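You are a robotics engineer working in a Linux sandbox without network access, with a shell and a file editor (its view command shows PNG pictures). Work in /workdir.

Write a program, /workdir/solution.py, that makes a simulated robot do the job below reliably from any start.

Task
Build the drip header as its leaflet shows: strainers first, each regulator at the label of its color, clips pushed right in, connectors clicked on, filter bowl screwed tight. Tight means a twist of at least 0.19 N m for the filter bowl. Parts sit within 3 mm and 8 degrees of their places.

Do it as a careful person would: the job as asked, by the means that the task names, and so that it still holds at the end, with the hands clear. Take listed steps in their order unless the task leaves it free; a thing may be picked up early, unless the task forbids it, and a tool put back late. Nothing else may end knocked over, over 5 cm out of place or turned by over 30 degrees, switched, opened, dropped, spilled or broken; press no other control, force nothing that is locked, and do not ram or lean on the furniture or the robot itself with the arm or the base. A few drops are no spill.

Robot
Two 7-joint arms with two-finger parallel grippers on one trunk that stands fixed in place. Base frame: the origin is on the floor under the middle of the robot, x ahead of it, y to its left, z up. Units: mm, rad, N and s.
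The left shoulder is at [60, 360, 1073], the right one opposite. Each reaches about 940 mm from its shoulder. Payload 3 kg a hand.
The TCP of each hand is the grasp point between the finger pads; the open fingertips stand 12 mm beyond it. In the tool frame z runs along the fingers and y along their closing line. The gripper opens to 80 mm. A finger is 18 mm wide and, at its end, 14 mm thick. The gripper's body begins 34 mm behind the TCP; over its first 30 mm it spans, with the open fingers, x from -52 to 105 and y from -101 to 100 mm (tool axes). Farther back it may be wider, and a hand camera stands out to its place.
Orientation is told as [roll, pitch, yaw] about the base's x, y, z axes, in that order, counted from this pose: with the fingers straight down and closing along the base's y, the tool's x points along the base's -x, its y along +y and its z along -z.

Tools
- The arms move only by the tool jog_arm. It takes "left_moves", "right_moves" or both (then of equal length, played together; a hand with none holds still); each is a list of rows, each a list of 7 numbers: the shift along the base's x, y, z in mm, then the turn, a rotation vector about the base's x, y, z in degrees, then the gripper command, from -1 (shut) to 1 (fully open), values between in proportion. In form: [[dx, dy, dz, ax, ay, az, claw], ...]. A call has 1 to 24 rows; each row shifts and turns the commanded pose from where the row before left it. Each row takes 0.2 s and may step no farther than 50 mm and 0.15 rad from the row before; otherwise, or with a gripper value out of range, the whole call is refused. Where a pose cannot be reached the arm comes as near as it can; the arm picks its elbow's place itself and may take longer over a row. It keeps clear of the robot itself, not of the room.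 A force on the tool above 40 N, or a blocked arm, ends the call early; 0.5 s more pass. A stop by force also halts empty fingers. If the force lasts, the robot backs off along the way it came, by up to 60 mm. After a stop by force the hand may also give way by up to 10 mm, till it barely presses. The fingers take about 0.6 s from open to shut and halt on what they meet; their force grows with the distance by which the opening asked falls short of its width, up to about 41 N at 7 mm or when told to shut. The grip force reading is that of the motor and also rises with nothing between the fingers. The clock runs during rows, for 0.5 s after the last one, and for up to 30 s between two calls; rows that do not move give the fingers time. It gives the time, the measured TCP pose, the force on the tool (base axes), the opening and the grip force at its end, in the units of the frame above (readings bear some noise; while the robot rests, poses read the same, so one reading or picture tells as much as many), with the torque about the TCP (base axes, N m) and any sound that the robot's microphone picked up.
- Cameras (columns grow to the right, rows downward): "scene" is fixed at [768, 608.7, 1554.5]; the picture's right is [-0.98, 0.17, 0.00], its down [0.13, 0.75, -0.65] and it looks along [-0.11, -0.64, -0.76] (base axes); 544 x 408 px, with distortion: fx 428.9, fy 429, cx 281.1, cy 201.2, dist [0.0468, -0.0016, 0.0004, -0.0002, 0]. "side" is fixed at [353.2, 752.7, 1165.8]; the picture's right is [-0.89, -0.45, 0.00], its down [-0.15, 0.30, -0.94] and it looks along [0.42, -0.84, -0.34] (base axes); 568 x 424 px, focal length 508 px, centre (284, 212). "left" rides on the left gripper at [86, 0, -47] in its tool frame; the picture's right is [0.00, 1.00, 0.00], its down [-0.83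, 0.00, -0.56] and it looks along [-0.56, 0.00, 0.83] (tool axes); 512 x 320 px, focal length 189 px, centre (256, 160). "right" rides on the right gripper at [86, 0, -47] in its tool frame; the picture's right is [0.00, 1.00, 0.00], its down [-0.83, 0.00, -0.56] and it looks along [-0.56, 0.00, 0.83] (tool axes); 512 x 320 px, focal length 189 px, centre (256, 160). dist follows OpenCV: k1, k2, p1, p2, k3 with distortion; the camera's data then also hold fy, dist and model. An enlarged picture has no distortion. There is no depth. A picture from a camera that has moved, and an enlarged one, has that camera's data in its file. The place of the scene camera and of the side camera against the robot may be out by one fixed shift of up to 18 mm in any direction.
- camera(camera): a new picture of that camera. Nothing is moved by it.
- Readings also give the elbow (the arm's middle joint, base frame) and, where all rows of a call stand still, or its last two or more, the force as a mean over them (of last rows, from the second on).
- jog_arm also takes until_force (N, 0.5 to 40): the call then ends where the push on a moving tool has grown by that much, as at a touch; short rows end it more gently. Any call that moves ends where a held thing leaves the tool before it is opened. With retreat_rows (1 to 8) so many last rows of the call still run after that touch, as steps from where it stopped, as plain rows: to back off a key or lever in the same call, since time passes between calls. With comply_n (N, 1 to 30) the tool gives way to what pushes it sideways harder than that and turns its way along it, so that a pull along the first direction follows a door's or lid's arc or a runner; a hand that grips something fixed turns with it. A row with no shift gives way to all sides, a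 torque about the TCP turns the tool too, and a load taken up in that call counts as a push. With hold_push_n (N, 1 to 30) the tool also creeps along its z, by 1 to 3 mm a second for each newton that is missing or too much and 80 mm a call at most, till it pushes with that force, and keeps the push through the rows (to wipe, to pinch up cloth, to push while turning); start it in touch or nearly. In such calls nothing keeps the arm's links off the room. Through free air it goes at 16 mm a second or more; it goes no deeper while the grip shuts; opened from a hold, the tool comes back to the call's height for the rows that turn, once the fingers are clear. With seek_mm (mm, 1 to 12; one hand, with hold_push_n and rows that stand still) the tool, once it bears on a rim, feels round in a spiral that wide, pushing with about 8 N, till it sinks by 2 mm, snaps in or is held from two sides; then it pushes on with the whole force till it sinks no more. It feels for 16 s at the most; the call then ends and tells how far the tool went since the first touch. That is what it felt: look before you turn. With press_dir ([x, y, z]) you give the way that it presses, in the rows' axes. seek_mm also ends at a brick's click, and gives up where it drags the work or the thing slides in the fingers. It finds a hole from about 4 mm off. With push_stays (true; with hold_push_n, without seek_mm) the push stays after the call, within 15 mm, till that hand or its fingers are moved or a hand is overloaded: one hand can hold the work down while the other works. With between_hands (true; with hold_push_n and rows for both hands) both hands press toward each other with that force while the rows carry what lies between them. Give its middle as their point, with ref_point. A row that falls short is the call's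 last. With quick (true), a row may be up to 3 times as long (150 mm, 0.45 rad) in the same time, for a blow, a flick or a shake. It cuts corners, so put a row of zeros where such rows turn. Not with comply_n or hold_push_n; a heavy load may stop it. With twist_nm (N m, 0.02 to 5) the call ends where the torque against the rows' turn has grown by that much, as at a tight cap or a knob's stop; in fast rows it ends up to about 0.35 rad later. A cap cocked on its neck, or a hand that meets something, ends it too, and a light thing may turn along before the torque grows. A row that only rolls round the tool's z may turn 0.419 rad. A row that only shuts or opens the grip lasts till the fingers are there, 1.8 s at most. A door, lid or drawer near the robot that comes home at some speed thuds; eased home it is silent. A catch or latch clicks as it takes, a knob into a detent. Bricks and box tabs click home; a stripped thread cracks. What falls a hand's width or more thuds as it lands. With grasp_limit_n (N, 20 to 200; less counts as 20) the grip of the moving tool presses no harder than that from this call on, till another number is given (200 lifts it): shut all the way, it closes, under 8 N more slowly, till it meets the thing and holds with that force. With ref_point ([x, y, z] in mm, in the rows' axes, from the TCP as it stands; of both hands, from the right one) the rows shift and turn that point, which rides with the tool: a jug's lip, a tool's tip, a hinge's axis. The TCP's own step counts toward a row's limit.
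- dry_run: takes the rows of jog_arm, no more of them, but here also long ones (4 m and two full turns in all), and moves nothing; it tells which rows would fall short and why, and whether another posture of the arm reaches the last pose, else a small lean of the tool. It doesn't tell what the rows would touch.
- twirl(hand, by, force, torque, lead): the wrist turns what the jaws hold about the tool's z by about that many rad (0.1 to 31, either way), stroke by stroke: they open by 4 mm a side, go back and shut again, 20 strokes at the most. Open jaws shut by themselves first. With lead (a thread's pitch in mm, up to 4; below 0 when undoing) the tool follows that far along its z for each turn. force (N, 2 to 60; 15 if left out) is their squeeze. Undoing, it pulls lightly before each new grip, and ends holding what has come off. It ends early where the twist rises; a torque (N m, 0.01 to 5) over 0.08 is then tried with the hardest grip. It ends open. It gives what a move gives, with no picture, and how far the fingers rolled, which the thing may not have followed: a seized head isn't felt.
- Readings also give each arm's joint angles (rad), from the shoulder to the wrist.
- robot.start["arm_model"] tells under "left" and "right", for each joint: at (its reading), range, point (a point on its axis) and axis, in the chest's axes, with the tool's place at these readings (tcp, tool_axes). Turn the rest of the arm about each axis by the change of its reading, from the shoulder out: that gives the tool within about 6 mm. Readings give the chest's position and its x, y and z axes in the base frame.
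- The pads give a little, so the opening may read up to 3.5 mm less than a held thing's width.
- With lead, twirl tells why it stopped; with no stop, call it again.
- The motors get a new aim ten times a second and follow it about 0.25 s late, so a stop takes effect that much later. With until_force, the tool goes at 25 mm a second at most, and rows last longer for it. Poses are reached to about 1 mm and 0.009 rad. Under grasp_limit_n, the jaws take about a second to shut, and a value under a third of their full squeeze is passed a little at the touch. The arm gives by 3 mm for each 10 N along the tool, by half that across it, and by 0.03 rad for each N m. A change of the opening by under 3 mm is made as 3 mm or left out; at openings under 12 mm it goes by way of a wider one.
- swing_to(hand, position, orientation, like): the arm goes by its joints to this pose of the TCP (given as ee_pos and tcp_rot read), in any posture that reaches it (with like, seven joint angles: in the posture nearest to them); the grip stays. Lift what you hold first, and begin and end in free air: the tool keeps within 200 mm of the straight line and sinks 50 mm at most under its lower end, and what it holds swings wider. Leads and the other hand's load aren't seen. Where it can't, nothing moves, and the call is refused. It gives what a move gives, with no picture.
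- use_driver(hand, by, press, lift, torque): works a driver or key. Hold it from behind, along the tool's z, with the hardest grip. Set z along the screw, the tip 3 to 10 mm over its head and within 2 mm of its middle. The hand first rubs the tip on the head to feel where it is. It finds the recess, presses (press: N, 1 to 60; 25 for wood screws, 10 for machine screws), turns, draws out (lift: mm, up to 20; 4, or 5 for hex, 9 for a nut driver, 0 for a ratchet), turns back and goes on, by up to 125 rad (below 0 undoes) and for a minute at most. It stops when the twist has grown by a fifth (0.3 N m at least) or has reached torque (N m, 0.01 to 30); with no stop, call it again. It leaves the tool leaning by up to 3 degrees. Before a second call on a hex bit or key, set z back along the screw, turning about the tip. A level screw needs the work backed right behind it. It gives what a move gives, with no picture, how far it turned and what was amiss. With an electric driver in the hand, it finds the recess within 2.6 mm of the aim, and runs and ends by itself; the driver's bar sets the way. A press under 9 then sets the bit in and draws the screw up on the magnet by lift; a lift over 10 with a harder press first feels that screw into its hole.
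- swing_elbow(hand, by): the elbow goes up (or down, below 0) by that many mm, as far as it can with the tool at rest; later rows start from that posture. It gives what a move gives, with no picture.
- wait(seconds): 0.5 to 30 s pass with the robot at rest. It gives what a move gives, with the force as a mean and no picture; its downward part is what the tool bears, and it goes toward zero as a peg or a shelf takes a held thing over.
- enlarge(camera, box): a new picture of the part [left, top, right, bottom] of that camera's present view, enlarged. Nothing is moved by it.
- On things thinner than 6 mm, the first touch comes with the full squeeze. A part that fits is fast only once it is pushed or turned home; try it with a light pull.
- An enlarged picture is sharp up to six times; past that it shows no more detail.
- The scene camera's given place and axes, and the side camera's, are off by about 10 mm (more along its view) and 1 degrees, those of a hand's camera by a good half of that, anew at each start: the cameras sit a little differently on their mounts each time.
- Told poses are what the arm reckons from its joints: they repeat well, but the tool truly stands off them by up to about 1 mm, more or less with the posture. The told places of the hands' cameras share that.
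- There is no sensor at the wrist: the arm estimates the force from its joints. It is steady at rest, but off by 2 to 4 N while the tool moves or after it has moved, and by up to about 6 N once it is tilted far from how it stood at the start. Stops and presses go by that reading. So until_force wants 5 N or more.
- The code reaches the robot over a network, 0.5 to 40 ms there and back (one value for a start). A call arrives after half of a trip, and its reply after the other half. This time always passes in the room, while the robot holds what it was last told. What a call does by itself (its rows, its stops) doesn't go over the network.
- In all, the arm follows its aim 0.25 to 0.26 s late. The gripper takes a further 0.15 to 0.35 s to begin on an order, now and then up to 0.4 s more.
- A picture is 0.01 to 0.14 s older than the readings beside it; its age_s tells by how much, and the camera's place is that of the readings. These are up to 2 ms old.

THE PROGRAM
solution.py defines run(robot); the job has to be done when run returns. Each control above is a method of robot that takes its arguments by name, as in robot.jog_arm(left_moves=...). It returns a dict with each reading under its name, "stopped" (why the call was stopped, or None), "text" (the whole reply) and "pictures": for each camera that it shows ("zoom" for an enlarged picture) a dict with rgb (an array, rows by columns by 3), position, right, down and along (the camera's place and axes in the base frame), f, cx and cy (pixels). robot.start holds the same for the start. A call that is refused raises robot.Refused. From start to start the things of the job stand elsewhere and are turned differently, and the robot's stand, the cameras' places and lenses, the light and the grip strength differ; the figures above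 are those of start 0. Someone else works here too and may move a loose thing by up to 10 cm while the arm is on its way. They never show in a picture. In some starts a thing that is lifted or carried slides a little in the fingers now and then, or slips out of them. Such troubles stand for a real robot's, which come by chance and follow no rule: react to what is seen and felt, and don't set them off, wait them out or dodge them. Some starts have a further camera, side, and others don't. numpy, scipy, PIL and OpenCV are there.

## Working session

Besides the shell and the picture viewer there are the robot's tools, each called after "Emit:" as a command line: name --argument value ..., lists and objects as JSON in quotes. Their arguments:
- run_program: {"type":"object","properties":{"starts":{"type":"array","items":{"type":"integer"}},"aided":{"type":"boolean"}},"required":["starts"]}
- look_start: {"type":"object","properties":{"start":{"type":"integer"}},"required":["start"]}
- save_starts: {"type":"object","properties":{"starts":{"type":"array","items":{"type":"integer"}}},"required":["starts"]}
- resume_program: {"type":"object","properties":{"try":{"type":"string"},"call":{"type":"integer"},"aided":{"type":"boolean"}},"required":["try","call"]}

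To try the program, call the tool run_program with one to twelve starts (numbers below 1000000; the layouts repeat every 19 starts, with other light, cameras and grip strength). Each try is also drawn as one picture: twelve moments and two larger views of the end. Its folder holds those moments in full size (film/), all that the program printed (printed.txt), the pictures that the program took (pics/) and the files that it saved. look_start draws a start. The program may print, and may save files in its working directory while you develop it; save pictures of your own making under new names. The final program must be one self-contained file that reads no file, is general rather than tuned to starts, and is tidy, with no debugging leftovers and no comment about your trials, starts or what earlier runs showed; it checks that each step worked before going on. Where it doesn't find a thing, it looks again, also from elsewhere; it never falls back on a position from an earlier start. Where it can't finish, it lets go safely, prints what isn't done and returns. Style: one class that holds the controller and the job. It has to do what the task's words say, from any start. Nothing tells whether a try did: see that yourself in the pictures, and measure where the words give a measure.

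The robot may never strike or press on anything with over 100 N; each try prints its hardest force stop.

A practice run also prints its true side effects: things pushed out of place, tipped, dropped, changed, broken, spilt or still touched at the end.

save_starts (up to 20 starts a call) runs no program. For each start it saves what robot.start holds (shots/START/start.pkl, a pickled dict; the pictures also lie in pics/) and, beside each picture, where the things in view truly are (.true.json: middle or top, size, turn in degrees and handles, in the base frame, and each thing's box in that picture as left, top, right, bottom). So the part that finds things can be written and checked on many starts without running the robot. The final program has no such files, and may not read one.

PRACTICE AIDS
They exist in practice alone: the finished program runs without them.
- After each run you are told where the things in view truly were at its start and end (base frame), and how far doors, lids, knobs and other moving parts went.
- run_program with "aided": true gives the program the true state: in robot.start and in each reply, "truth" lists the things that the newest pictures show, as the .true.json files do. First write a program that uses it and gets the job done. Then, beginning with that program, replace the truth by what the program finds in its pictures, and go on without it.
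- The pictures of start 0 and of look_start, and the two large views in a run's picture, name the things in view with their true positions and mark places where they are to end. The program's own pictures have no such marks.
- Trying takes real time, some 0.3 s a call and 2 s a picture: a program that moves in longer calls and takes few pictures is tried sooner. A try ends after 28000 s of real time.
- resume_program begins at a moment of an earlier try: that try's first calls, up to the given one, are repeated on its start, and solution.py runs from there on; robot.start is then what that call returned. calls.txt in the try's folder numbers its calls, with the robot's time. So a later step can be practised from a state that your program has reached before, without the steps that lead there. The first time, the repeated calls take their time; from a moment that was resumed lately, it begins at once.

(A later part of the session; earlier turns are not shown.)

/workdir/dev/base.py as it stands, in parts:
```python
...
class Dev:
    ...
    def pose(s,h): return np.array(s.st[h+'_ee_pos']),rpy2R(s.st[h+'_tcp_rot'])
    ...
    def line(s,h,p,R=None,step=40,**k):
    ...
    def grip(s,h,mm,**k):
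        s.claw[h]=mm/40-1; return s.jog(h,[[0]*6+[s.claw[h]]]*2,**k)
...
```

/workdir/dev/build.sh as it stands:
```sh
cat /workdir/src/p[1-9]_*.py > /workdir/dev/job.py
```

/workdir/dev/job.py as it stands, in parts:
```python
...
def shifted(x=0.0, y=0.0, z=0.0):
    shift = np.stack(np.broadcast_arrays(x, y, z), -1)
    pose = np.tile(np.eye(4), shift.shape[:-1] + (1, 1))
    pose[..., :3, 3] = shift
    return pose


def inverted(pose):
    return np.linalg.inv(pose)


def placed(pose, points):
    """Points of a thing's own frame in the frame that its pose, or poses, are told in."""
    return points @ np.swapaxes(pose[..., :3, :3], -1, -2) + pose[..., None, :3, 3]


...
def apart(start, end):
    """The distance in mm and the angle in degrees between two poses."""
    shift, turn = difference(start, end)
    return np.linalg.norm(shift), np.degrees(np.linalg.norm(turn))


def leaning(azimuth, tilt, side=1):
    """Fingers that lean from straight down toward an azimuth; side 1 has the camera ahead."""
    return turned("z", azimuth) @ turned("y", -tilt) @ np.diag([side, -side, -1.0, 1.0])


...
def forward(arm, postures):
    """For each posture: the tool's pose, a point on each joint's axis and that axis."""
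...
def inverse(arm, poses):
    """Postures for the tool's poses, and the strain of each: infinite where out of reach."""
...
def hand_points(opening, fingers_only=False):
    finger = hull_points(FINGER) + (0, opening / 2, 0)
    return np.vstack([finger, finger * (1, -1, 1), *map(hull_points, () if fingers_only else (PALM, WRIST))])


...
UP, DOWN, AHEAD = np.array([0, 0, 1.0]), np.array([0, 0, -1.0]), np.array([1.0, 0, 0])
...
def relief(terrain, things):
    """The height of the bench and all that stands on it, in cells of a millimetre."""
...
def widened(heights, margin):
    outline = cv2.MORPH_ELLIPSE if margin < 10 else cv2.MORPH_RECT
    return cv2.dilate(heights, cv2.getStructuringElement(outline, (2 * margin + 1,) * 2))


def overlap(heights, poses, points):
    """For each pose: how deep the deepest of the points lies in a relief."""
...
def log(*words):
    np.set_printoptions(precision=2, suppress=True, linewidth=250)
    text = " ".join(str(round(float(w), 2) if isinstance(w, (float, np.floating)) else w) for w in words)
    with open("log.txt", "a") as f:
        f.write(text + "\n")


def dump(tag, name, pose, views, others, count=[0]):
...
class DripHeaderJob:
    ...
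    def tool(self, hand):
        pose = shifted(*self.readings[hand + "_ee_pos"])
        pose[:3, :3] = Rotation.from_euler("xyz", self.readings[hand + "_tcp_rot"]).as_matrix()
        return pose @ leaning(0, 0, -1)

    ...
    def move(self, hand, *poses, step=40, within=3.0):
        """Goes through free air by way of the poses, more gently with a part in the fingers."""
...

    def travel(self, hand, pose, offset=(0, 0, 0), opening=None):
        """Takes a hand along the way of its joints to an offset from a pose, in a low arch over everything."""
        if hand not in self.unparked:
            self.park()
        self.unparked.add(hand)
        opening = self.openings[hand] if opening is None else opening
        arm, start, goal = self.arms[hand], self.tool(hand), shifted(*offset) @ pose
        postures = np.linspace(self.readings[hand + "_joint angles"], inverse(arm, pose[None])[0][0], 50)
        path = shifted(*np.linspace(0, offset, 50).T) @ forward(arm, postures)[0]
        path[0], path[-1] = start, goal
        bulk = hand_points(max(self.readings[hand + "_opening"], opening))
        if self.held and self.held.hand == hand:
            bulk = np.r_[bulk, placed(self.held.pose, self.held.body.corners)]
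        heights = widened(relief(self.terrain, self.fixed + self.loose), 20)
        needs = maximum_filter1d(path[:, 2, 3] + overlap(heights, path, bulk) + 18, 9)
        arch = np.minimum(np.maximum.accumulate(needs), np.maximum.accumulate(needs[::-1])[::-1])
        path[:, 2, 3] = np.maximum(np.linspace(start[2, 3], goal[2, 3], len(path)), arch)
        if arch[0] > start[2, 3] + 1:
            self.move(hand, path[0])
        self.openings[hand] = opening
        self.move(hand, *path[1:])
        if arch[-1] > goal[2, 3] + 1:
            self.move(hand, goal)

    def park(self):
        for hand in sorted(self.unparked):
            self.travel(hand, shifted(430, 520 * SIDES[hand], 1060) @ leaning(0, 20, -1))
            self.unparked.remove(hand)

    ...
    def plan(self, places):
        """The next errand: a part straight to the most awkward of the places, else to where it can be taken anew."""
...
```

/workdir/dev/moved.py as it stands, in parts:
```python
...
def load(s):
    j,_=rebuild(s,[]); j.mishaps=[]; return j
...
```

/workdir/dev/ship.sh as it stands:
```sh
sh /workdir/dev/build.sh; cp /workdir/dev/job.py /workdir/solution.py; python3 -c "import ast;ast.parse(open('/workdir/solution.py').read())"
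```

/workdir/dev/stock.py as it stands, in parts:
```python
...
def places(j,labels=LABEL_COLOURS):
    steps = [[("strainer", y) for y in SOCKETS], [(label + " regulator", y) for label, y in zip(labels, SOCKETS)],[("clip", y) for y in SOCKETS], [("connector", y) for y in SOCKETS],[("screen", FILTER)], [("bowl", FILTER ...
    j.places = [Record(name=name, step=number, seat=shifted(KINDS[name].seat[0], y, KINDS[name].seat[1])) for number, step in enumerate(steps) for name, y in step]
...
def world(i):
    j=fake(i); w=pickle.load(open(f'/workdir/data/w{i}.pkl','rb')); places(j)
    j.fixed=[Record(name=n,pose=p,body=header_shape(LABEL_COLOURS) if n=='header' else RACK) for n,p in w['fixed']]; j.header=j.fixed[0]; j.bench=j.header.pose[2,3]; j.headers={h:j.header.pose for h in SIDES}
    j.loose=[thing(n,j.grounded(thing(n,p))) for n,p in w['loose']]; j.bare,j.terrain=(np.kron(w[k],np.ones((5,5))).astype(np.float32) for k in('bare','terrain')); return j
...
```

```bash
cd /workdir; cat src/p1_geometry.py src/p5_room.py src/p8_dev.py
```

```text
"""Builds the drip header: strainers, regulators, clips, connectors, filter screen, bowl.

Lengths are in mm. A pose is a 4 x 4 matrix in the base frame. The z axis of a round part
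runs from its foot to its top; the x axis of a clip runs from its handle to its tips.
"""
from itertools import combinations, permutations, product
from types import SimpleNamespace as Record

import cv2
import numpy as np
from scipy.ndimage import maximum_filter1d
from scipy.spatial import ConvexHull
from scipy.spatial.transform import Rotation


def require(condition, trouble):
    if not condition:
        raise RuntimeError(trouble)


def batches(items, size=400):
    return [items[first:first + size] for first in range(0, len(items), size)]


# ---------------------------------------------------------------- poses

def rotated(vector):
    """The pose, or poses, of a turn about the origin by a rotation vector."""
    vector = np.array(vector, float)
    pose = np.zeros(vector.shape[:-1] + (4, 4))
    pose[..., :3, :3] = Rotation.from_rotvec(vector).as_matrix()
    pose[..., 3, 3] = 1
    return pose


def turned(axis, degrees):
    return rotated(np.multiply.outer(np.radians(degrees), np.eye(3)["xyz".index(axis)]))


def shifted(x=0.0, y=0.0, z=0.0):
    shift = np.stack(np.broadcast_arrays(x, y, z), -1)
    pose = np.tile(np.eye(4), shift.shape[:-1] + (1, 1))
    pose[..., :3, 3] = shift
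    return pose


def inverted(pose):
    return np.linalg.inv(pose)


def placed(pose, points):
    """Points of a thing's own frame in the frame that its pose, or poses, are told in."""
    return points @ np.swapaxes(pose[..., :3, :3], -1, -2) + pose[..., None, :3, 3]


def difference(start, end):
    """The shift and the rotation vector that lead from one pose to another."""
    turn = end[..., :3, :3] @ np.swapaxes(start[..., :3, :3], -1, -2)
    return end[..., :3, 3] - start[..., :3, 3], Rotation.from_matrix(turn).as_rotvec()


def nudged(pose, twist, pivot):
    """The pose after a shift (twist[:3]) and a turn (twist[3:]) about a pivot."""
    motion = rotated(twist[..., 3:])
    motion[..., :3, 3] = twist[..., :3] + pivot - motion[..., :3, :3] @ pivot
    return motion @ pose


def apart(start, end):
    """The distance in mm and the angle in degrees between two poses."""
    shift, turn = difference(start, end)
    return np.linalg.norm(shift), np.degrees(np.linalg.norm(turn))


def leaning(azimuth, tilt, side=1):
    """Fingers that lean from straight down toward an azimuth; side 1 has the camera ahead."""
    return turned("z", azimuth) @ turned("y", -tilt) @ np.diag([side, -side, -1.0, 1.0])


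def unit(vectors):
    return vectors / (np.linalg.norm(vectors, axis=-1, keepdims=True) + 1e-9)


# ---------------------------------------------------------------- arms

EASY_POSTURE = np.array([0, 0.4, 0, 1.6, 0, 1.3, -0.8])
POSTURE_SPREAD = np.array([1.2, 0.7, 0.3, 0.8, 1.2, 1.2, 2.8])
POSTURE_WEIGHT = np.array([0, 0, 0.6, 0, 0.3, 0, 0])


def arm_model(start, hand):
    """An arm's joint axes, with a table of postures from which to solve for a pose."""
    told, chest = start["arm_model"][hand], np.eye(4)
    chest[:3, :3], chest[:3, 3] = np.transpose(start["chest axes"]), start["chest position"]
    tool = shifted(*told["tcp"])
    tool[:3, :3] = Rotation.from_matrix(np.transpose(told["tool_axes"])).as_matrix()
    arm = Record(zero=np.array(told["at"]), limits=np.transpose(told["range"]), tool=chest @ tool,
                 points=placed(chest, np.array(told["point"])),
                 axes=unit(np.array(told["axis"])) @ chest[:3, :3].T)
    arm.postures = EASY_POSTURE + POSTURE_SPREAD * np.random.default_rng(0).uniform(-1, 1, (6000, 7))
    arm.keys = pose_keys(forward(arm, arm.postures)[0])
    arm.handicaps = np.float32(0.5 * (arm.keys ** 2).sum(1) + 0.06 * arm.postures[:, 4] ** 2)
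    return arm


def pose_keys(poses):
    wrist = poses[:, :3, 3] - 200 * poses[:, :3, 2]
    return np.hstack([wrist / 400, poses[:, :3, 0], poses[:, :3, 2]]).astype(np.float32)


def forward(arm, postures):
    """For each posture: the tool's pose, a point on each joint's axis and that axis."""
    link, points, axes = np.tile(np.eye(4), (len(postures), 1, 1)), [], []
    for point, axis, angle in zip(arm.points, arm.axes, (postures - arm.zero).T):
        points.append(link[:, :3, :3] @ point + link[:, :3, 3])
        axes.append(link[:, :3, :3] @ axis)
        joint = rotated(np.outer(angle, axis))
        joint[:, :3, 3] = point - joint[:, :3, :3] @ point
        link = link @ joint
    return link @ arm.tool, np.stack(points, 1), np.stack(axes, 1)


def inverse(arm, poses):
    """Postures for the tool's poses, and the strain of each: infinite where out of reach."""
    nearness = pose_keys(poses) @ arm.keys.T - arm.handicaps
    postures = arm.postures[nearness.argmax(1)]
    low, high = arm.limits[0] + 0.1, arm.limits[1] - 0.1
    low[3] = 0.62
    for step in range(40):
        tool, points, axes = forward(arm, postures)
        shift, turn = difference(tool, poses)
        error = np.hstack([shift / 300, turn])
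        size = np.linalg.norm(error, axis=1, keepdims=True)
        slopes = np.concatenate([np.cross(axes, tool[:, None, :3, 3] - points) / 300, axes], 2)
        crowding = np.maximum(low + 0.35 - postures, 0) - np.maximum(postures - high + 0.35, 0)
        pull = (POSTURE_WEIGHT * (EASY_POSTURE - postures) + crowding) * (0.5 if step < 28 else 0)
        wanted = error / np.maximum(1, size / 0.4) - (pull[:, None] @ slopes)[:, 0]
        normal = np.swapaxes(slopes, 1, 2) @ slopes + 1e-3 * np.eye(6)
        change = pull + (slopes @ np.linalg.solve(normal, wanted[..., None]))[..., 0]
        postures = np.clip(postures + np.clip(change, -0.4, 0.4), low, high)
    strain = (POSTURE_WEIGHT * (postures - EASY_POSTURE) ** 2 + 40 * crowding ** 2).sum(1)
    return postures, np.where(size[:, 0] < 2e-3, strain, np.inf)


def strains(arm, poses):
    """The strain of each pose, solved for only where the wrist is within reach."""
    result = np.full(len(poses), np.inf)
    near = np.linalg.norm(poses[:, :3, 3] - 200 * poses[:, :3, 2] - arm.points[1], axis=1) < 806
    for some in batches(np.flatnonzero(near)):
        result[some] = inverse(arm, poses[some])[1]
    return result


# ---------------------------------------------------------------- room for the hands

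MAP_ORIGIN, MAP_SIZE = np.array([350, -750]), (850, 1500)


def relief(terrain, things):
    """The height of the bench and all that stands on it, in cells of a millimetre."""
    layer = np.zeros_like(terrain)
    pieces = [placed(each.pose, piece.corners) for each in things for piece in each.body.pieces]
    for corners in sorted(pieces, key=lambda corners: corners[:, 2].max()):
        fill(layer, (corners[:, :2] - MAP_ORIGIN)[:, ::-1], 0, corners[:, 2].max())
    return np.maximum(terrain, layer)


def widened(heights, margin):
    outline = cv2.MORPH_ELLIPSE if margin < 10 else cv2.MORPH_RECT
    return cv2.dilate(heights, cv2.getStructuringElement(outline, (2 * margin + 1,) * 2))


def overlap(heights, poses, points):
    """For each pose: how deep the deepest of the points lies in a relief."""
    frames = np.float32(shifted(*-MAP_ORIGIN) @ poses)[:, :3].swapaxes(0, 1)
    points, depths = np.float32(np.c_[points, np.ones(len(points))].T), np.zeros(len(poses))
    for some in batches(np.arange(len(poses)), 50):
        x, y, z = frames[:, some] @ points
        cells = x.astype(np.int32) * MAP_SIZE[1] + y.astype(np.int32)
        depths[some] = (heights.take(cells, mode="clip") - z).max(-1)
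    return depths


def chart(views, bench):
    """Where the views show bare bench, and a terrain that rises steeply over whatever stands behind that."""
    x, y = np.meshgrid(*(np.arange(0, size, 5) + start for size, start in zip(MAP_SIZE, MAP_ORIGIN)), indexing="ij")
    points = np.stack([x, y, np.full(x.shape, bench)], -1)
    votes = sum(sampled(view.bare, *project(view, points)[::2]) for view in views)
    bare = cv2.morphologyEx(np.uint8(votes > 0), cv2.MORPH_CLOSE, np.ones((3, 3))) > 0
    depths = np.cumsum(np.cumsum(~bare & (np.cumsum(bare, 0) > 20), 0) > 0, 0)
    rises = cv2.dilate(np.float32(np.minimum(10 * depths + 20 * (depths > 0), 290)), np.ones((1, 13)))
    return tuple(np.kron(cells, np.ones((5, 5))).astype(np.float32) for cells in (bare, bench + rises))


def spins(body, poses):
    """For each pose, the poses that a part cannot be told from; the first has a level y axis."""
    if not body.round:
        return poses[:, None]
    level = np.degrees(np.arctan2(poses[:, 2, 1], poses[:, 2, 0])) * (np.abs(poses[:, 2, 2]) < 0.995)
    return poses[:, None] @ turned("z", (level[:, None] + np.arange(0, 360, 10)).ravel()).reshape(-1, 36, 4, 4)


def crowding(reliefs, tools, grip):
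    """The cost of the hand's nearness to things, from reliefs of growing margin; infinite in the first."""
    points, shut = hand_points(grip.opening), hand_points(grip.width, fingers_only=True)
    costs = np.where(overlap(reliefs[0], tools, np.r_[shut, points[::29]]) < -0.8, 0, np.inf)
    touching = np.flatnonzero(costs == 0)
    for heights, cost in zip(reliefs[::-1], (1, 4, np.inf)):
        touching = touching[overlap(heights, tools[touching], points) > -0.8]
        costs[touching] = cost
    return costs


def cheapest(holds, count):
    """Which grips are among the cheapest of those that will do."""
    costs = holds[0].min((0, 1))
    return np.isfinite(costs) & (costs <= np.sort(costs)[count - 1])


def slanted(part, tool, slant):
    """The tool's pose, turned about a lying round part's axis till its line of closing has a slant."""
    axis = part.pose[:3, 2]
    if not part.body.round or abs(axis @ tool[:3, 1]) > 0.5 or abs(axis[2]) > 0.8:
        return tool
    angle = (slant - tool[2, 1]) / np.cross(axis, tool[:3, 1])[2]
    return nudged(tool, np.r_[0, 0, 0, angle * axis], part.pose[:3, 3])


import pickle, time
DUMP = True


def log(*words):
    np.set_printoptions(precision=2, suppress=True, linewidth=250)
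    text = " ".join(str(round(float(w), 2) if isinstance(w, (float, np.floating)) else w) for w in words)
    with open("log.txt", "a") as f:
        f.write(text + "\n")


def dump(tag, name, pose, views, others, count=[0]):
    if DUMP:
        count[0] += 1
        pickle.dump(dict(tag=tag, name=name, pose=pose, others=[(getattr(o, "name", name), o.pose) for o in others],
                         views=[dict(hand=v.hand, tool=v.tool, mount=v.camera.mount, tint=v.camera.tint, f=v.f, centre=v.centre,
                                     png=cv2.imencode(".jpg", v.rgb, [1, 97, cv2.IMWRITE_JPEG_SAMPLING_FACTOR, cv2.IMWRITE_JPEG_SAMPLING_FACTOR_444])[1],
                                     hand_poses=[h.pose for h in v.own_hand]) for v in views]), open(f"dump{count[0]:03d}.pkl", "wb"))


def save(j):
    t = j.readings["time"]
    pickle.dump(dict(time=t, fixed=[(f.name, f.pose) for f in j.fixed], loose=[(f.name, f.pose) for f in j.loose], headers=j.headers,
                     cameras=j.cameras, arms={h: {k: v for k, v in vars(a).items() if k in ("zero", "limits", "tool", "points", "axes")} for h, a in j.arms.items()},
                     places=j.places, bare=np.uint8(j.bare[::5, ::5]), terrain=np.float32(j.terrain[::5, ::5] - j.bench).astype(np.float16),
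                     unparked=j.unparked, openings=j.openings), open(f"state{int(t):04d}.pkl", "wb"))
```

```bash
cd /workdir; cat > dev/slips.py <<'E'
# every slip out of the fingers in the logged tries: where it happened and where the part was next seen
import glob,re,os
import numpy as np
rows=[]
for d in sorted(glob.glob('/workdir/runs/0[3-9]*')):
    f=d+'/log.txt'
    if not os.path.exists(f): continue
    L=open(f).read().split('\n'); hx=None
    for i,l in enumerate(L):
        if l.startswith('header right'): h=[float(x) for x in re.findall(r'[-\d.]+',l.split('[')[1].split(']')[0])]; hx=h
        if l.startswith('ERRAND'): e=l; te=i
        if 'left the tool' in l and l.startswith('  stop'):
            A=re.findall(r'\[([^\]]*)\]',l); row=re.search(r'row (\d+)',l).group(1); n=re.search(r'\} (\d+) ',l)
            at=np.array([float(x) for x in A[1].split()])
            w=e.split(); name=w[3]+(' regulator' if w[4]=='regulator' else '')
            pick=np.array([float(x) for x in re.findall(r'\[([^\]]*)\]',e)[-3].split()])
            before=[x for x in L[:i] if x.startswith(name+' ')]; after=next((x for x in L[i:] if x.startswith(name+' ')),'')
            g=lambda s:[np.array([float(x) for x in a.split()]) for a in re.findall(r'\[([^\]]*)\]',s)]
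            old=g(before[-1]) if before else []; new=[p for p in g(after) if all(np.linalg.norm(p-o)>8 for o in old)]
            held=sum(x.startswith(' held') for x in L[te:i])
            ok='built' in open(d+'/printed.txt').read() if os.path.exists(d+'/printed.txt') else None
            print(os.path.basename(d),w[2][:3],name[-9:],'row',row,'/',n and n.group(1),'sighted',held,'dist',round(np.linalg.norm(at-pick)),'at dx',round(at[0]-hx[0]) if hx else None,'dy',round(at[1]-hx[1]) if hx else None,'z',round(at[2]),'-> ',[(round(p[0]),round(p[1])) for p in new],[round(np.linalg.norm((p-at)[:2])) for p in new],'hx',hx and round(hx[0]),ok)
E
python3 dev/slips.py
```

```text
Traceback (most recent call last):
  File "/workdir/dev/slips.py", line 14, in <module>
    at=np.array([float(x) for x in A[1].split()])
                                   ~^^^
IndexError: list index out of range
```

```bash
cd /workdir; sed -i "s/            at=np.array(\[float(x) for x in A\[1\].split()\])/            if len(A)<2: continue\n            at=np.array([float(x) for x in A[1].split()])/" dev/slips.py; python3 dev/slips.py
```

```text
043_start74 ins connector row 5 / 5 sighted 0 dist 25 at dx -159 dy -268 z 782 ->  [] [] hx 776 True
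048_start82 ins connector row 8 / 10 sighted 0 dist 179 at dx -96 dy -276 z 936 ->  [(650, -133)] [151] hx 775 True
048_start87 ins clip row 4 / 7 sighted 0 dist 168 at dx -93 dy -118 z 911 ->  [(688, -106)] [54] hx 825 True
048_start92 ins connector row 9 / 9 sighted 0 dist 168 at dx -181 dy -405 z 925 ->  [] [] hx 775 True
050_start108 ins bowl row 5 / 24 sighted 0 dist 151 at dx 59 dy 238 z 959 ->  [] [] hx 775 False
050_start110 ins strainer row 6 / 24 sighted 0 dist 131 at dx -113 dy 167 z 902 ->  [(706, 265)] [47] hx 825 True
050_start110 ins strainer row 4 / 8 sighted 0 dist 99 at dx -86 dy 260 z 856 ->  [(735, 412)] [8] hx 825 True
050_start110 ins clip row 9 / 9 sighted 0 dist 167 at dx -124 dy 245 z 924 ->  [(648, 310)] [96] hx 825 True
050_start115 ins connector row 5 / 24 sighted 0 dist 167 at dx -88 dy -229 z 918 ->  [(742, -67)] [117] hx 825 True
050_start115 ins connector row 5 / 5 sighted 0 dist 25 at dx -123 dy -348 z 783 ->  [(685, -297)] [19] hx 825 True
050_start116 ins strainer row 8 / 24 sighted 0 dist 182 at dx -51 dy 284 z 902 ->  [(622, 400)] [106] hx 775 True
052_start108 ins bowl row 5 / 7 sighted 0 dist 130 at dx None dy None z 859 ->  [] [] hx None False
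055_start108 ins regulator row 4 / 24 sighted 0 dist 83 at dx 71 dy -423 z 862 ->  [(848, -447)] [18] hx 775 True
055_start108 ins regulator row 5 / 5 sighted 0 dist 93 at dx 71 dy -444 z 878 ->  [(865, -509)] [61] hx 775 True
055_start108 ins connector row 6 / 24 sighted 0 dist 97 at dx -5 dy -447 z 806 ->  [(720, -467)] [52] hx 775 True
055_start121 ins strainer row 15 / 22 sighted 0 dist 283 at dx 27 dy -11 z 913 ->  [(933, 71)] [157] hx 775 False
055_start124 ins bowl row 1 / 24 sighted 0 dist 51 at dx -10 dy 224 z 859 ->  [] [] hx 775 True
055_start127 ins connector row 13 / 24 sighted 0 dist 191 at dx 28 dy -359 z 835 ->  [(920, -392)] [121] hx 775 True
```

```bash
cd /workdir; cat dev/plans.py; cat dev/resume.py; cat dev/exp.sh; sed -n 60,97p src/p2_shapes.py
```

```text
from stock import *
def desc(T):
    z=T[:3,2]; return f'{np.degrees(np.arctan2(z[1],z[0])):.0f}/{np.degrees(np.arccos(-z[2])):.0f}{"^" if T[2,0]>0 else "v"}'
def gd(g): z=g.pose[:3,2]; return f'{g.pose[2,3]:.0f}:{np.degrees(np.arctan2(z[0],-z[2])):.0f}{"^" if g.pose[1,1]<0 else "v"}'
def why(j,pl):
    s=''
    for p in j.loose:
        if p.name in [q.name for q in pl]:
            c=j.holds(p.kind,p.pose[None],j.reliefs(p))[0][0].min(0); s+=f'{p.name} {middle(p.body,p.pose).round()} {p.pose[:3,2 if p.body.round else 0]} '+' '.join(f'{gd(p.kind.grips[g])}={c[g]:.1f}' for g in np.argsort(c)[:6] if c[g]<99)+';'
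    for q in pl:
        k=KINDS[q.name]; c=j.holds(k,(j.header.pose@q.seat)[None],j.reliefs())[0][0].min(0); s+=f' goal {q.seat[1,3]} '+' '.join(f'{gd(k.grips[g])}={c[g]:.1f}' for g in np.argsort(c)[:6] if c[g]<99)
    return s
def sim(i):
    j=world(i); out=[]; t0=time.time()
    for n in range(40):
        if not j.places: break
        pl=[p for p in j.places if p.step==j.places[0].step]
        try: e=j.plan(pl)
        except RuntimeError as x: out.append('\n  FAIL '+why(j,pl)+'\n'); j.places=[p for p in j.places if p.step!=pl[0].step]; continue
        if e.cost>6 or not e.place or e.part.name=="bowl": out.append(f'{e.part.name[:5]}{"" if e.place else "*"+e.deed.__name__} {e.hand[0]} {e.cost:.1f} w{e.grip.width:.0f} {desc(e.pick)}>{desc(e.drop)}')
        e.part.pose=e.target if e.deed==j.drag else e.drop@inverted(e.grip.pose)
        if e.place:
            j.places=[p for p in j.places if p is not e.place]; j.loose=[p for p in j.loose if p is not e.part]; e.part.pose=j.header.pose@e.place.seat; j.fixed.append(e.part)
    if j.fixed[-1].name=='bowl':
        h,T=j.stroke_for(j.fixed[-1]); out.append(f'stroke {h} {desc(T[0])} {desc(T[-1])}')
    return f'{i} {time.time()-t0:.0f}s '+' | '.join(out)
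if __name__=='__main__':
  with Pool(2) as p:
    for r in p.imap(sim,[int(a) for a in sys.argv[1:]] or range(19)): print(r,flush=True)


def restored(robot, path):
    s = pickle.load(open(path, "rb"))
    start = dict(pickle.load(open("/workdir/shots/0/start.pkl", "rb")))
    j = DripHeaderJob(Record(Refused=RuntimeError,start=start))
    j.robot, j.readings = robot, dict(robot.start)
    j.troubles = (RuntimeError, robot.Refused)
    for h, a in s["arms"].items():
        arm = j.arms[h]
        vars(arm).update(a)
        arm.keys = pose_keys(forward(arm, arm.postures)[0])
        arm.handicaps = np.float32(0.5 * (arm.keys ** 2).sum(1) + 0.06 * arm.postures[:, 4] ** 2)
    j.fixed = [Record(name=n, pose=p, body=header_shape(LABEL_COLOURS)) if n == "header" else Record(name=n, pose=p, body=RACK) if n == "rack" else thing(n, p) for n, p in s["fixed"]]
    j.loose = [thing(n, p) for n, p in s["loose"]]
    j.header, j.headers, j.cameras, j.places = j.fixed[0], s["headers"], s["cameras"], s["places"]
    j.bench = j.header.pose[2, 3]
    j.bare = np.kron(s["bare"], np.ones((5, 5))).astype(np.float32)
    j.terrain = (np.kron(s["terrain"].astype(np.float32), np.ones((5, 5))) + j.bench).astype(np.float32)
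    j.unparked, j.openings, j.surveyed = s["unparked"], s["openings"], True
    return j
# usage: exp.sh experiment.py  (solution.py = job + loader + experiment)
sh /workdir/dev/build.sh; cat /workdir/dev/job.py /workdir/dev/resume.py $1 > /workdir/solution.py
        edges += [stroke(start, end, 0.7 * spacing) for start, end in piece.edges]
        if piece.barrel:
            frame, z0, z1, r0, r1 = piece.barrel
            for radius, z in ((r0, z0), (r1, z1)):
                rim = placed(frame, ring(radius, z, 24))
                edges.append(np.c_[rim, unit(np.roll(rim, 1, 0) - np.roll(rim, -1, 0))])
    skin, edges = np.vstack(skin), np.vstack(edges)
    probes = skin[:, :3] + 0.05 * skin[:, 3:]
    bare = ((planes[..., :3] @ probes.T + planes[..., 3:]).max(1) > 0).all(0)
    edges = edges[np.unique(edges[:, :3].round(1), axis=0, return_index=True)[1]]
    return Record(pieces=pieces, planes=planes, spacing=spacing, edges=edges,
                  points=skin[bare, :3], normals=skin[bare, 3:], colours=np.array(colours)[bare],
                  corners=np.vstack([piece.corners for piece in pieces]),
                  round=all(piece.barrel for piece in pieces))


def hull_points(body):
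    return np.r_[body.points, body.edges[:, :3], body.corners]


def slab(*levels):
    """A piece of the hand, from rows of z and the extents in x and y there."""
    return solid([(x, y, z) for z, xs, ys in levels for x in xs for y in ys], "white")


TOLD_MOUNT = shifted(86, 0, -47) @ turned("y", -34.14) @ turned("z", 90)
FINGER = shape([slab((12, (-9, 9), (0, 14)), (-10, (-9, 9), (0, 15))),
                slab((-10, (-9, 9), (0, 17)), (-22, (-11, 11), (0, 27)), (-36, (-11, 11), (0, 27)))], 3.5)
PALM = shape([slab((-34, (-20, 20), (-102, 102)), (-100, (-32, 32), (-102, 102)))], 8)
WRIST = shape([slab((-45, (-53, -20), (-17, 17)), (-82, (-53, -20), (-17, 17))),
               slab((-42, (75, 110), (-15, 15)), (-76, (75, 110), (-15, 15))),
               slab((-58, (80, 100), (-8, 8)), (-125, (10, 40), (-8, 8))),
               *lathed((-300, -100, 66, 52, "white"))], 12)


def hand_points(opening, fingers_only=False):
    finger = hull_points(FINGER) + (0, opening / 2, 0)
    return np.vstack([finger, finger * (1, -1, 1), *map(hull_points, () if fingers_only else (PALM, WRIST))])
```

```bash
cd /workdir; python3 - <<'E'
p='src/p9_job.py'; s=open(p).read()
a=s.index("    def travel(self"); b=s.index("    def park(self")
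s=s[:a]+'''    def route(self, hand, pose, offset, opening):
        """The way of a hand's joints to an offset from a pose; a part is kept low and before the header if it can."""
        arm = self.arms[hand]
        postures = np.linspace(self.readings[hand + "_joint angles"], inverse(arm, pose[None])[0][0], 50)
        path = shifted(*np.linspace(0, offset, 50).T) @ forward(arm, postures)[0]
        path[0], path[-1] = self.tool(hand), shifted(*offset) @ pose
        path[:, 2, 3] = np.linspace(*path[[0, -1], 2, 3], len(path))
        heights = widened(relief(self.terrain, self.fixed + self.loose), 20)
        bulk = hand_points(max(self.readings[hand + "_opening"], opening))
        if self.held and self.held.hand == hand:
            bulk = np.r_[bulk, placed(self.held.pose, self.held.body.corners)]
            low = arched(drawn_in(path, self.header.pose[0, 3] - 85), heights, bulk)
            solved, strain = inverse(arm, low)
            if strain.max() < strain[[0, -1]].max() + 2 and np.abs(np.diff(solved, axis=0)).max() < 0.35:
                return low
        return arched(path, heights, bulk)

    def travel(self, hand, pose, offset=(0, 0, 0), opening=None):
        """Takes a hand over everything to an offset from a pose, with the other hand out of its way."""
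        if hand not in self.unparked:
            self.park()
        self.unparked.add(hand)
        opening = self.openings[hand] if opening is None else opening
        path, goal = self.route(hand, pose, offset, opening), shifted(*offset) @ pose
        if apart(self.tool(hand), path[0])[0] > 1:
            self.move(hand, path[0])
        self.openings[hand] = opening
        self.move(hand, *path[1:])
        if apart(path[-1], goal)[0] > 1:
            self.move(hand, goal)

'''+s[b:]
open(p,'w').write(s)
p='src/p5_room.py'; s=open(p).read()
s=s.replace('''def chart(views''','''def arched(path, heights, points):
    """A path raised, in one arch, till the points that ride along it clear a relief."""
    needs = maximum_filter1d(overlap(heights, path, points) + 18 + path[:, 2, 3], 9)
    arch = np.minimum(np.maximum.accumulate(needs), np.maximum.accumulate(needs[::-1])[::-1])
    return shifted(z=np.maximum(arch - path[:, 2, 3], 0)) @ path


def drawn_in(path, lane):
    """A path that slopes from both its ends to the lower one's height, and toward the robot as far as x = lane."""
    x, y, z = path[:, :3, 3].T
    asides = np.abs(y - y[[0, -1], None])
    lows = np.maximum((z[[0, -1], None] - 1.5 * asides).max(0), z.min())
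    return shifted(-np.clip(x - lane, 0, asides.min(0)), 0, np.minimum(lows - z, 0)) @ path


def chart(views''')
open(p,'w').write(s)
E
cat > dev/routes.py <<'E'
# carrying routes of the planned errands, plain and drawn in
from plans import *
import job
def stats(j,path):
    low=placed(path@j.held.pose,j.held.body.corners)[...,2].min(1)-j.bench; c=(path@j.held.pose)[:,:3,3]
    ds=np.linalg.norm(np.diff(c,axis=0),axis=1); w=np.r_[ds,0]+np.r_[0,ds]; w/=w.sum()
    return ds.sum(),w@low,w@(c[:,0]>j.header.pose[0,3]-45),w@((c[:,0]>j.header.pose[0,3]-45)&(low>70))
def sim(i):
    j=world(i); out=[]
    for n in range(40):
        if not j.places: break
        e=j.plan([p for p in j.places if p.step==j.places[0].step]); h=e.hand; k=e.part.kind
        if e.deed!=j.drag:
            T=shifted(z=25)@e.pick; M=T@inverted(leaning(0,0,-1))
            j.readings.update({h+'_ee_pos':M[:3,3],h+'_tcp_rot':Rotation.from_matrix(M[:3,:3]).as_euler('xyz'),h+'_joint angles':inverse(j.arms[h],T[None])[0][0],h+'_opening':e.grip.width})
            j.held=Record(hand=h,body=e.part.body,pose=inverted(e.grip.pose)); keep=j.loose; j.loose=[p for p in j.loose if p is not e.part]
            off=(k.short-k.clear)*k.way if e.place else 25*UP
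            new=j.route(h,e.drop,off,0); d=job.drawn_in; job.drawn_in=lambda p,l:p; old=j.route(h,e.drop,off,0); job.drawn_in=d
            q,s=inverse(j.arms[h],new)
            out.append((i,e.part.name.split()[-1],np.allclose(new,old),stats(j,old),stats(j,new),s.max(),np.abs(np.diff(q,axis=0)).max(),old[:,:3,3],new[:,:3,3])); j.held=None; j.loose=keep
        e.part.pose=e.target if e.deed==j.drag else e.drop@inverted(e.grip.pose)
        if e.place:
            j.places=[p for p in j.places if p is not e.place]; j.loose=[p for p in j.loose if p is not e.part]; e.part.pose=j.header.pose@e.place.seat; j.fixed.append(e.part)
    return out
if __name__=='__main__':
    with Pool(2) as p: R=sum(p.map(sim,[int(a) for a in sys.argv[1:]] or range(19)),[])
    pickle.dump(R,open('/workdir/data/routes.pkl','wb'))
    for n in('strainer','regulator','clip','connector','screen','bowl'):
        r=[x for x in R if x[1]==n]; print(n,len(r),'plain',sum(x[2] for x in r),'old',np.mean([x[3] for x in r],0).round(2),'new',np.mean([x[4] for x in r],0).round(2),'inf',sum(~np.isfinite(x[5]) for x in r),'jump',sum(x[6]>.35 for x in r))
E
time dev/py dev/routes.py 0 1 2 3 4 5 7 13
```

```text
strainer 32 plain 0 old [395.72  83.42   0.51   0.49] new [428.45  64.2    0.15   0.14] inf 0 jump 0
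regulator 33 plain 0 old [326.81  95.85   0.94   0.69] new [379.75  85.92   0.45   0.34] inf 0 jump 0
clip 37 plain 6 old [278.15  88.26   0.03   0.03] new [280.41  83.44   0.     0.  ] inf 0 jump 1
connector 35 plain 4 old [364.65 110.94   0.38   0.36] new [387.23 103.72   0.17   0.16] inf 0 jump 3
screen 8 plain 0 old [264.7   75.49   0.67   0.46] new [303.42  66.85   0.32   0.25] inf 0 jump 0
bowl 11 plain 0 old [243.33  82.1    0.79   0.44] new [285.19  74.76   0.64   0.24] inf 0 jump 0
real	2m18.056s
user	4m21.827s
sys	0m2.088s
```

```bash
cd /workdir; cat > /tmp/pr.py <<'E'
import pickle,numpy as np,cv2
R=pickle.load(open('/workdir/data/routes.pkl','rb'))
ims=[]
for i in (0,7):
    im=np.full((720,1100,3),255,np.uint8)
    cols=dict(strainer=(120,120,120),regulator=(0,0,220),clip=(220,120,0),connector=(0,170,200),screen=(0,0,0),bowl=(0,160,0))
    for r in R:
        if r[0]!=i: continue
        for P,t in((r[7],1),(r[8],2)):
            cv2.polylines(im,[np.int32(np.c_[550-P[:,1],1000-P[:,0]])],False,cols[r[1]],t,cv2.LINE_AA)
            cv2.polylines(im,[np.int32(np.c_[550-P[:,1],1450-P[:,2]])],False,cols[r[1]],t,cv2.LINE_AA)
    cv2.line(im,(0,710),(1100,710),(0,0,0)); ims.append(im)
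cv2.imwrite('/tmp/x.png',np.vstack(ims)[::1,::1])
E
python3 /tmp/pr.py
```

```text
(no output)
```

View /tmp/x.png

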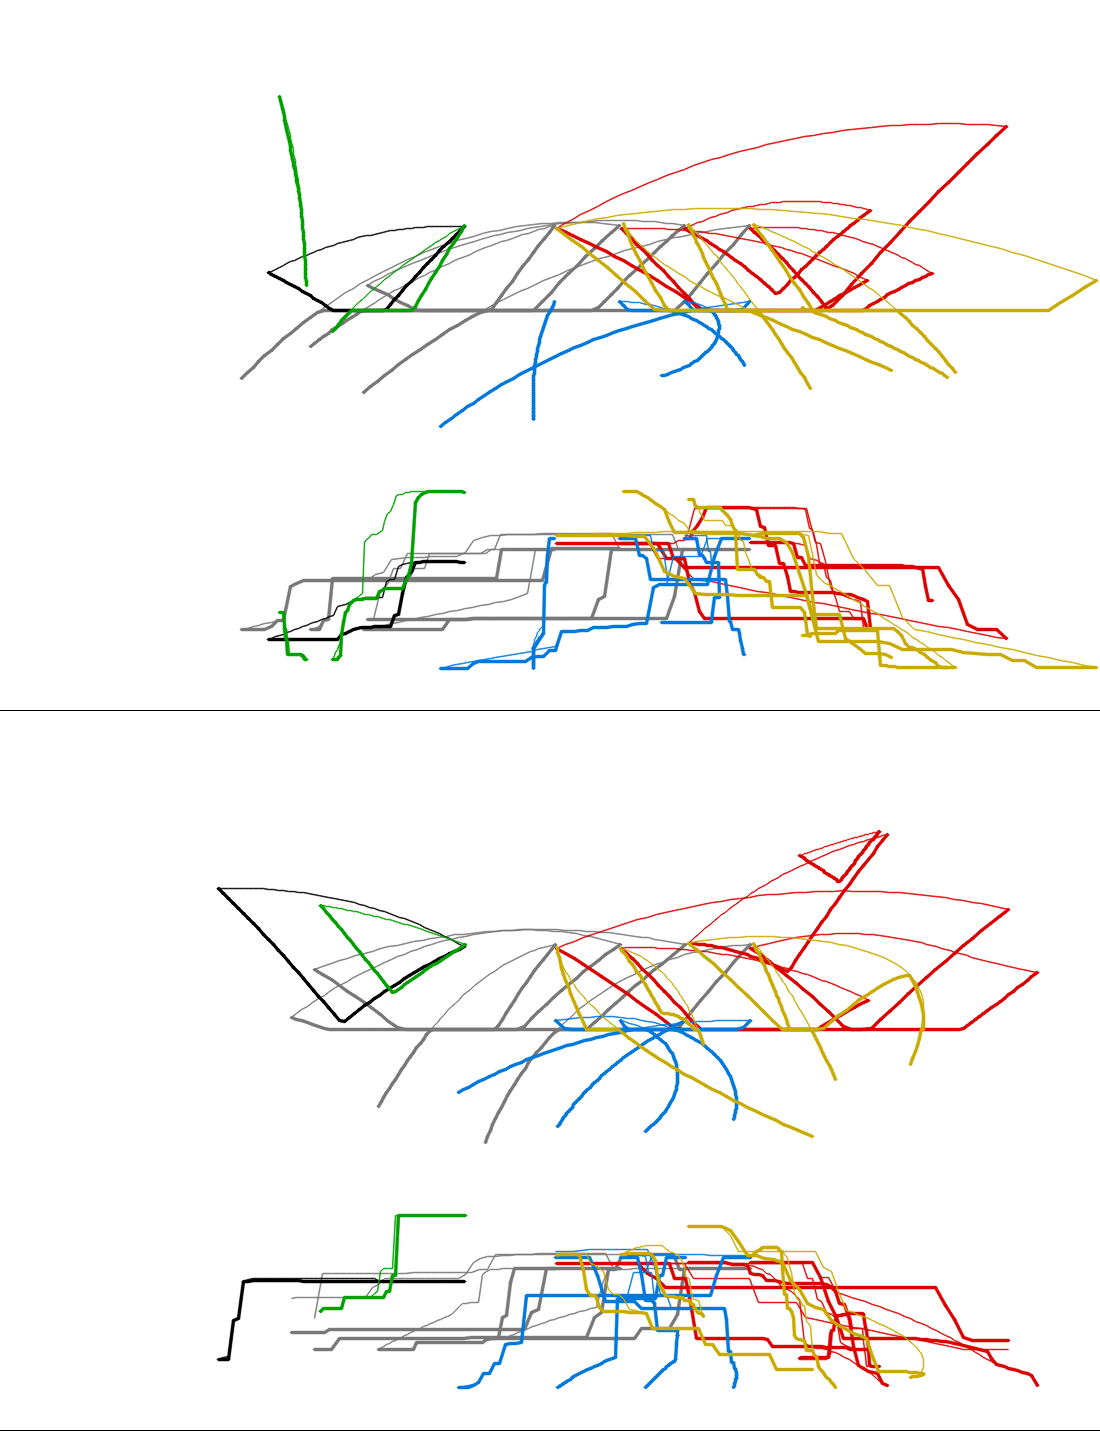

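```bash
cd /workdir; sh dev/ship.sh; cp -r src /tmp/src_056
```

```text
(no output)
```

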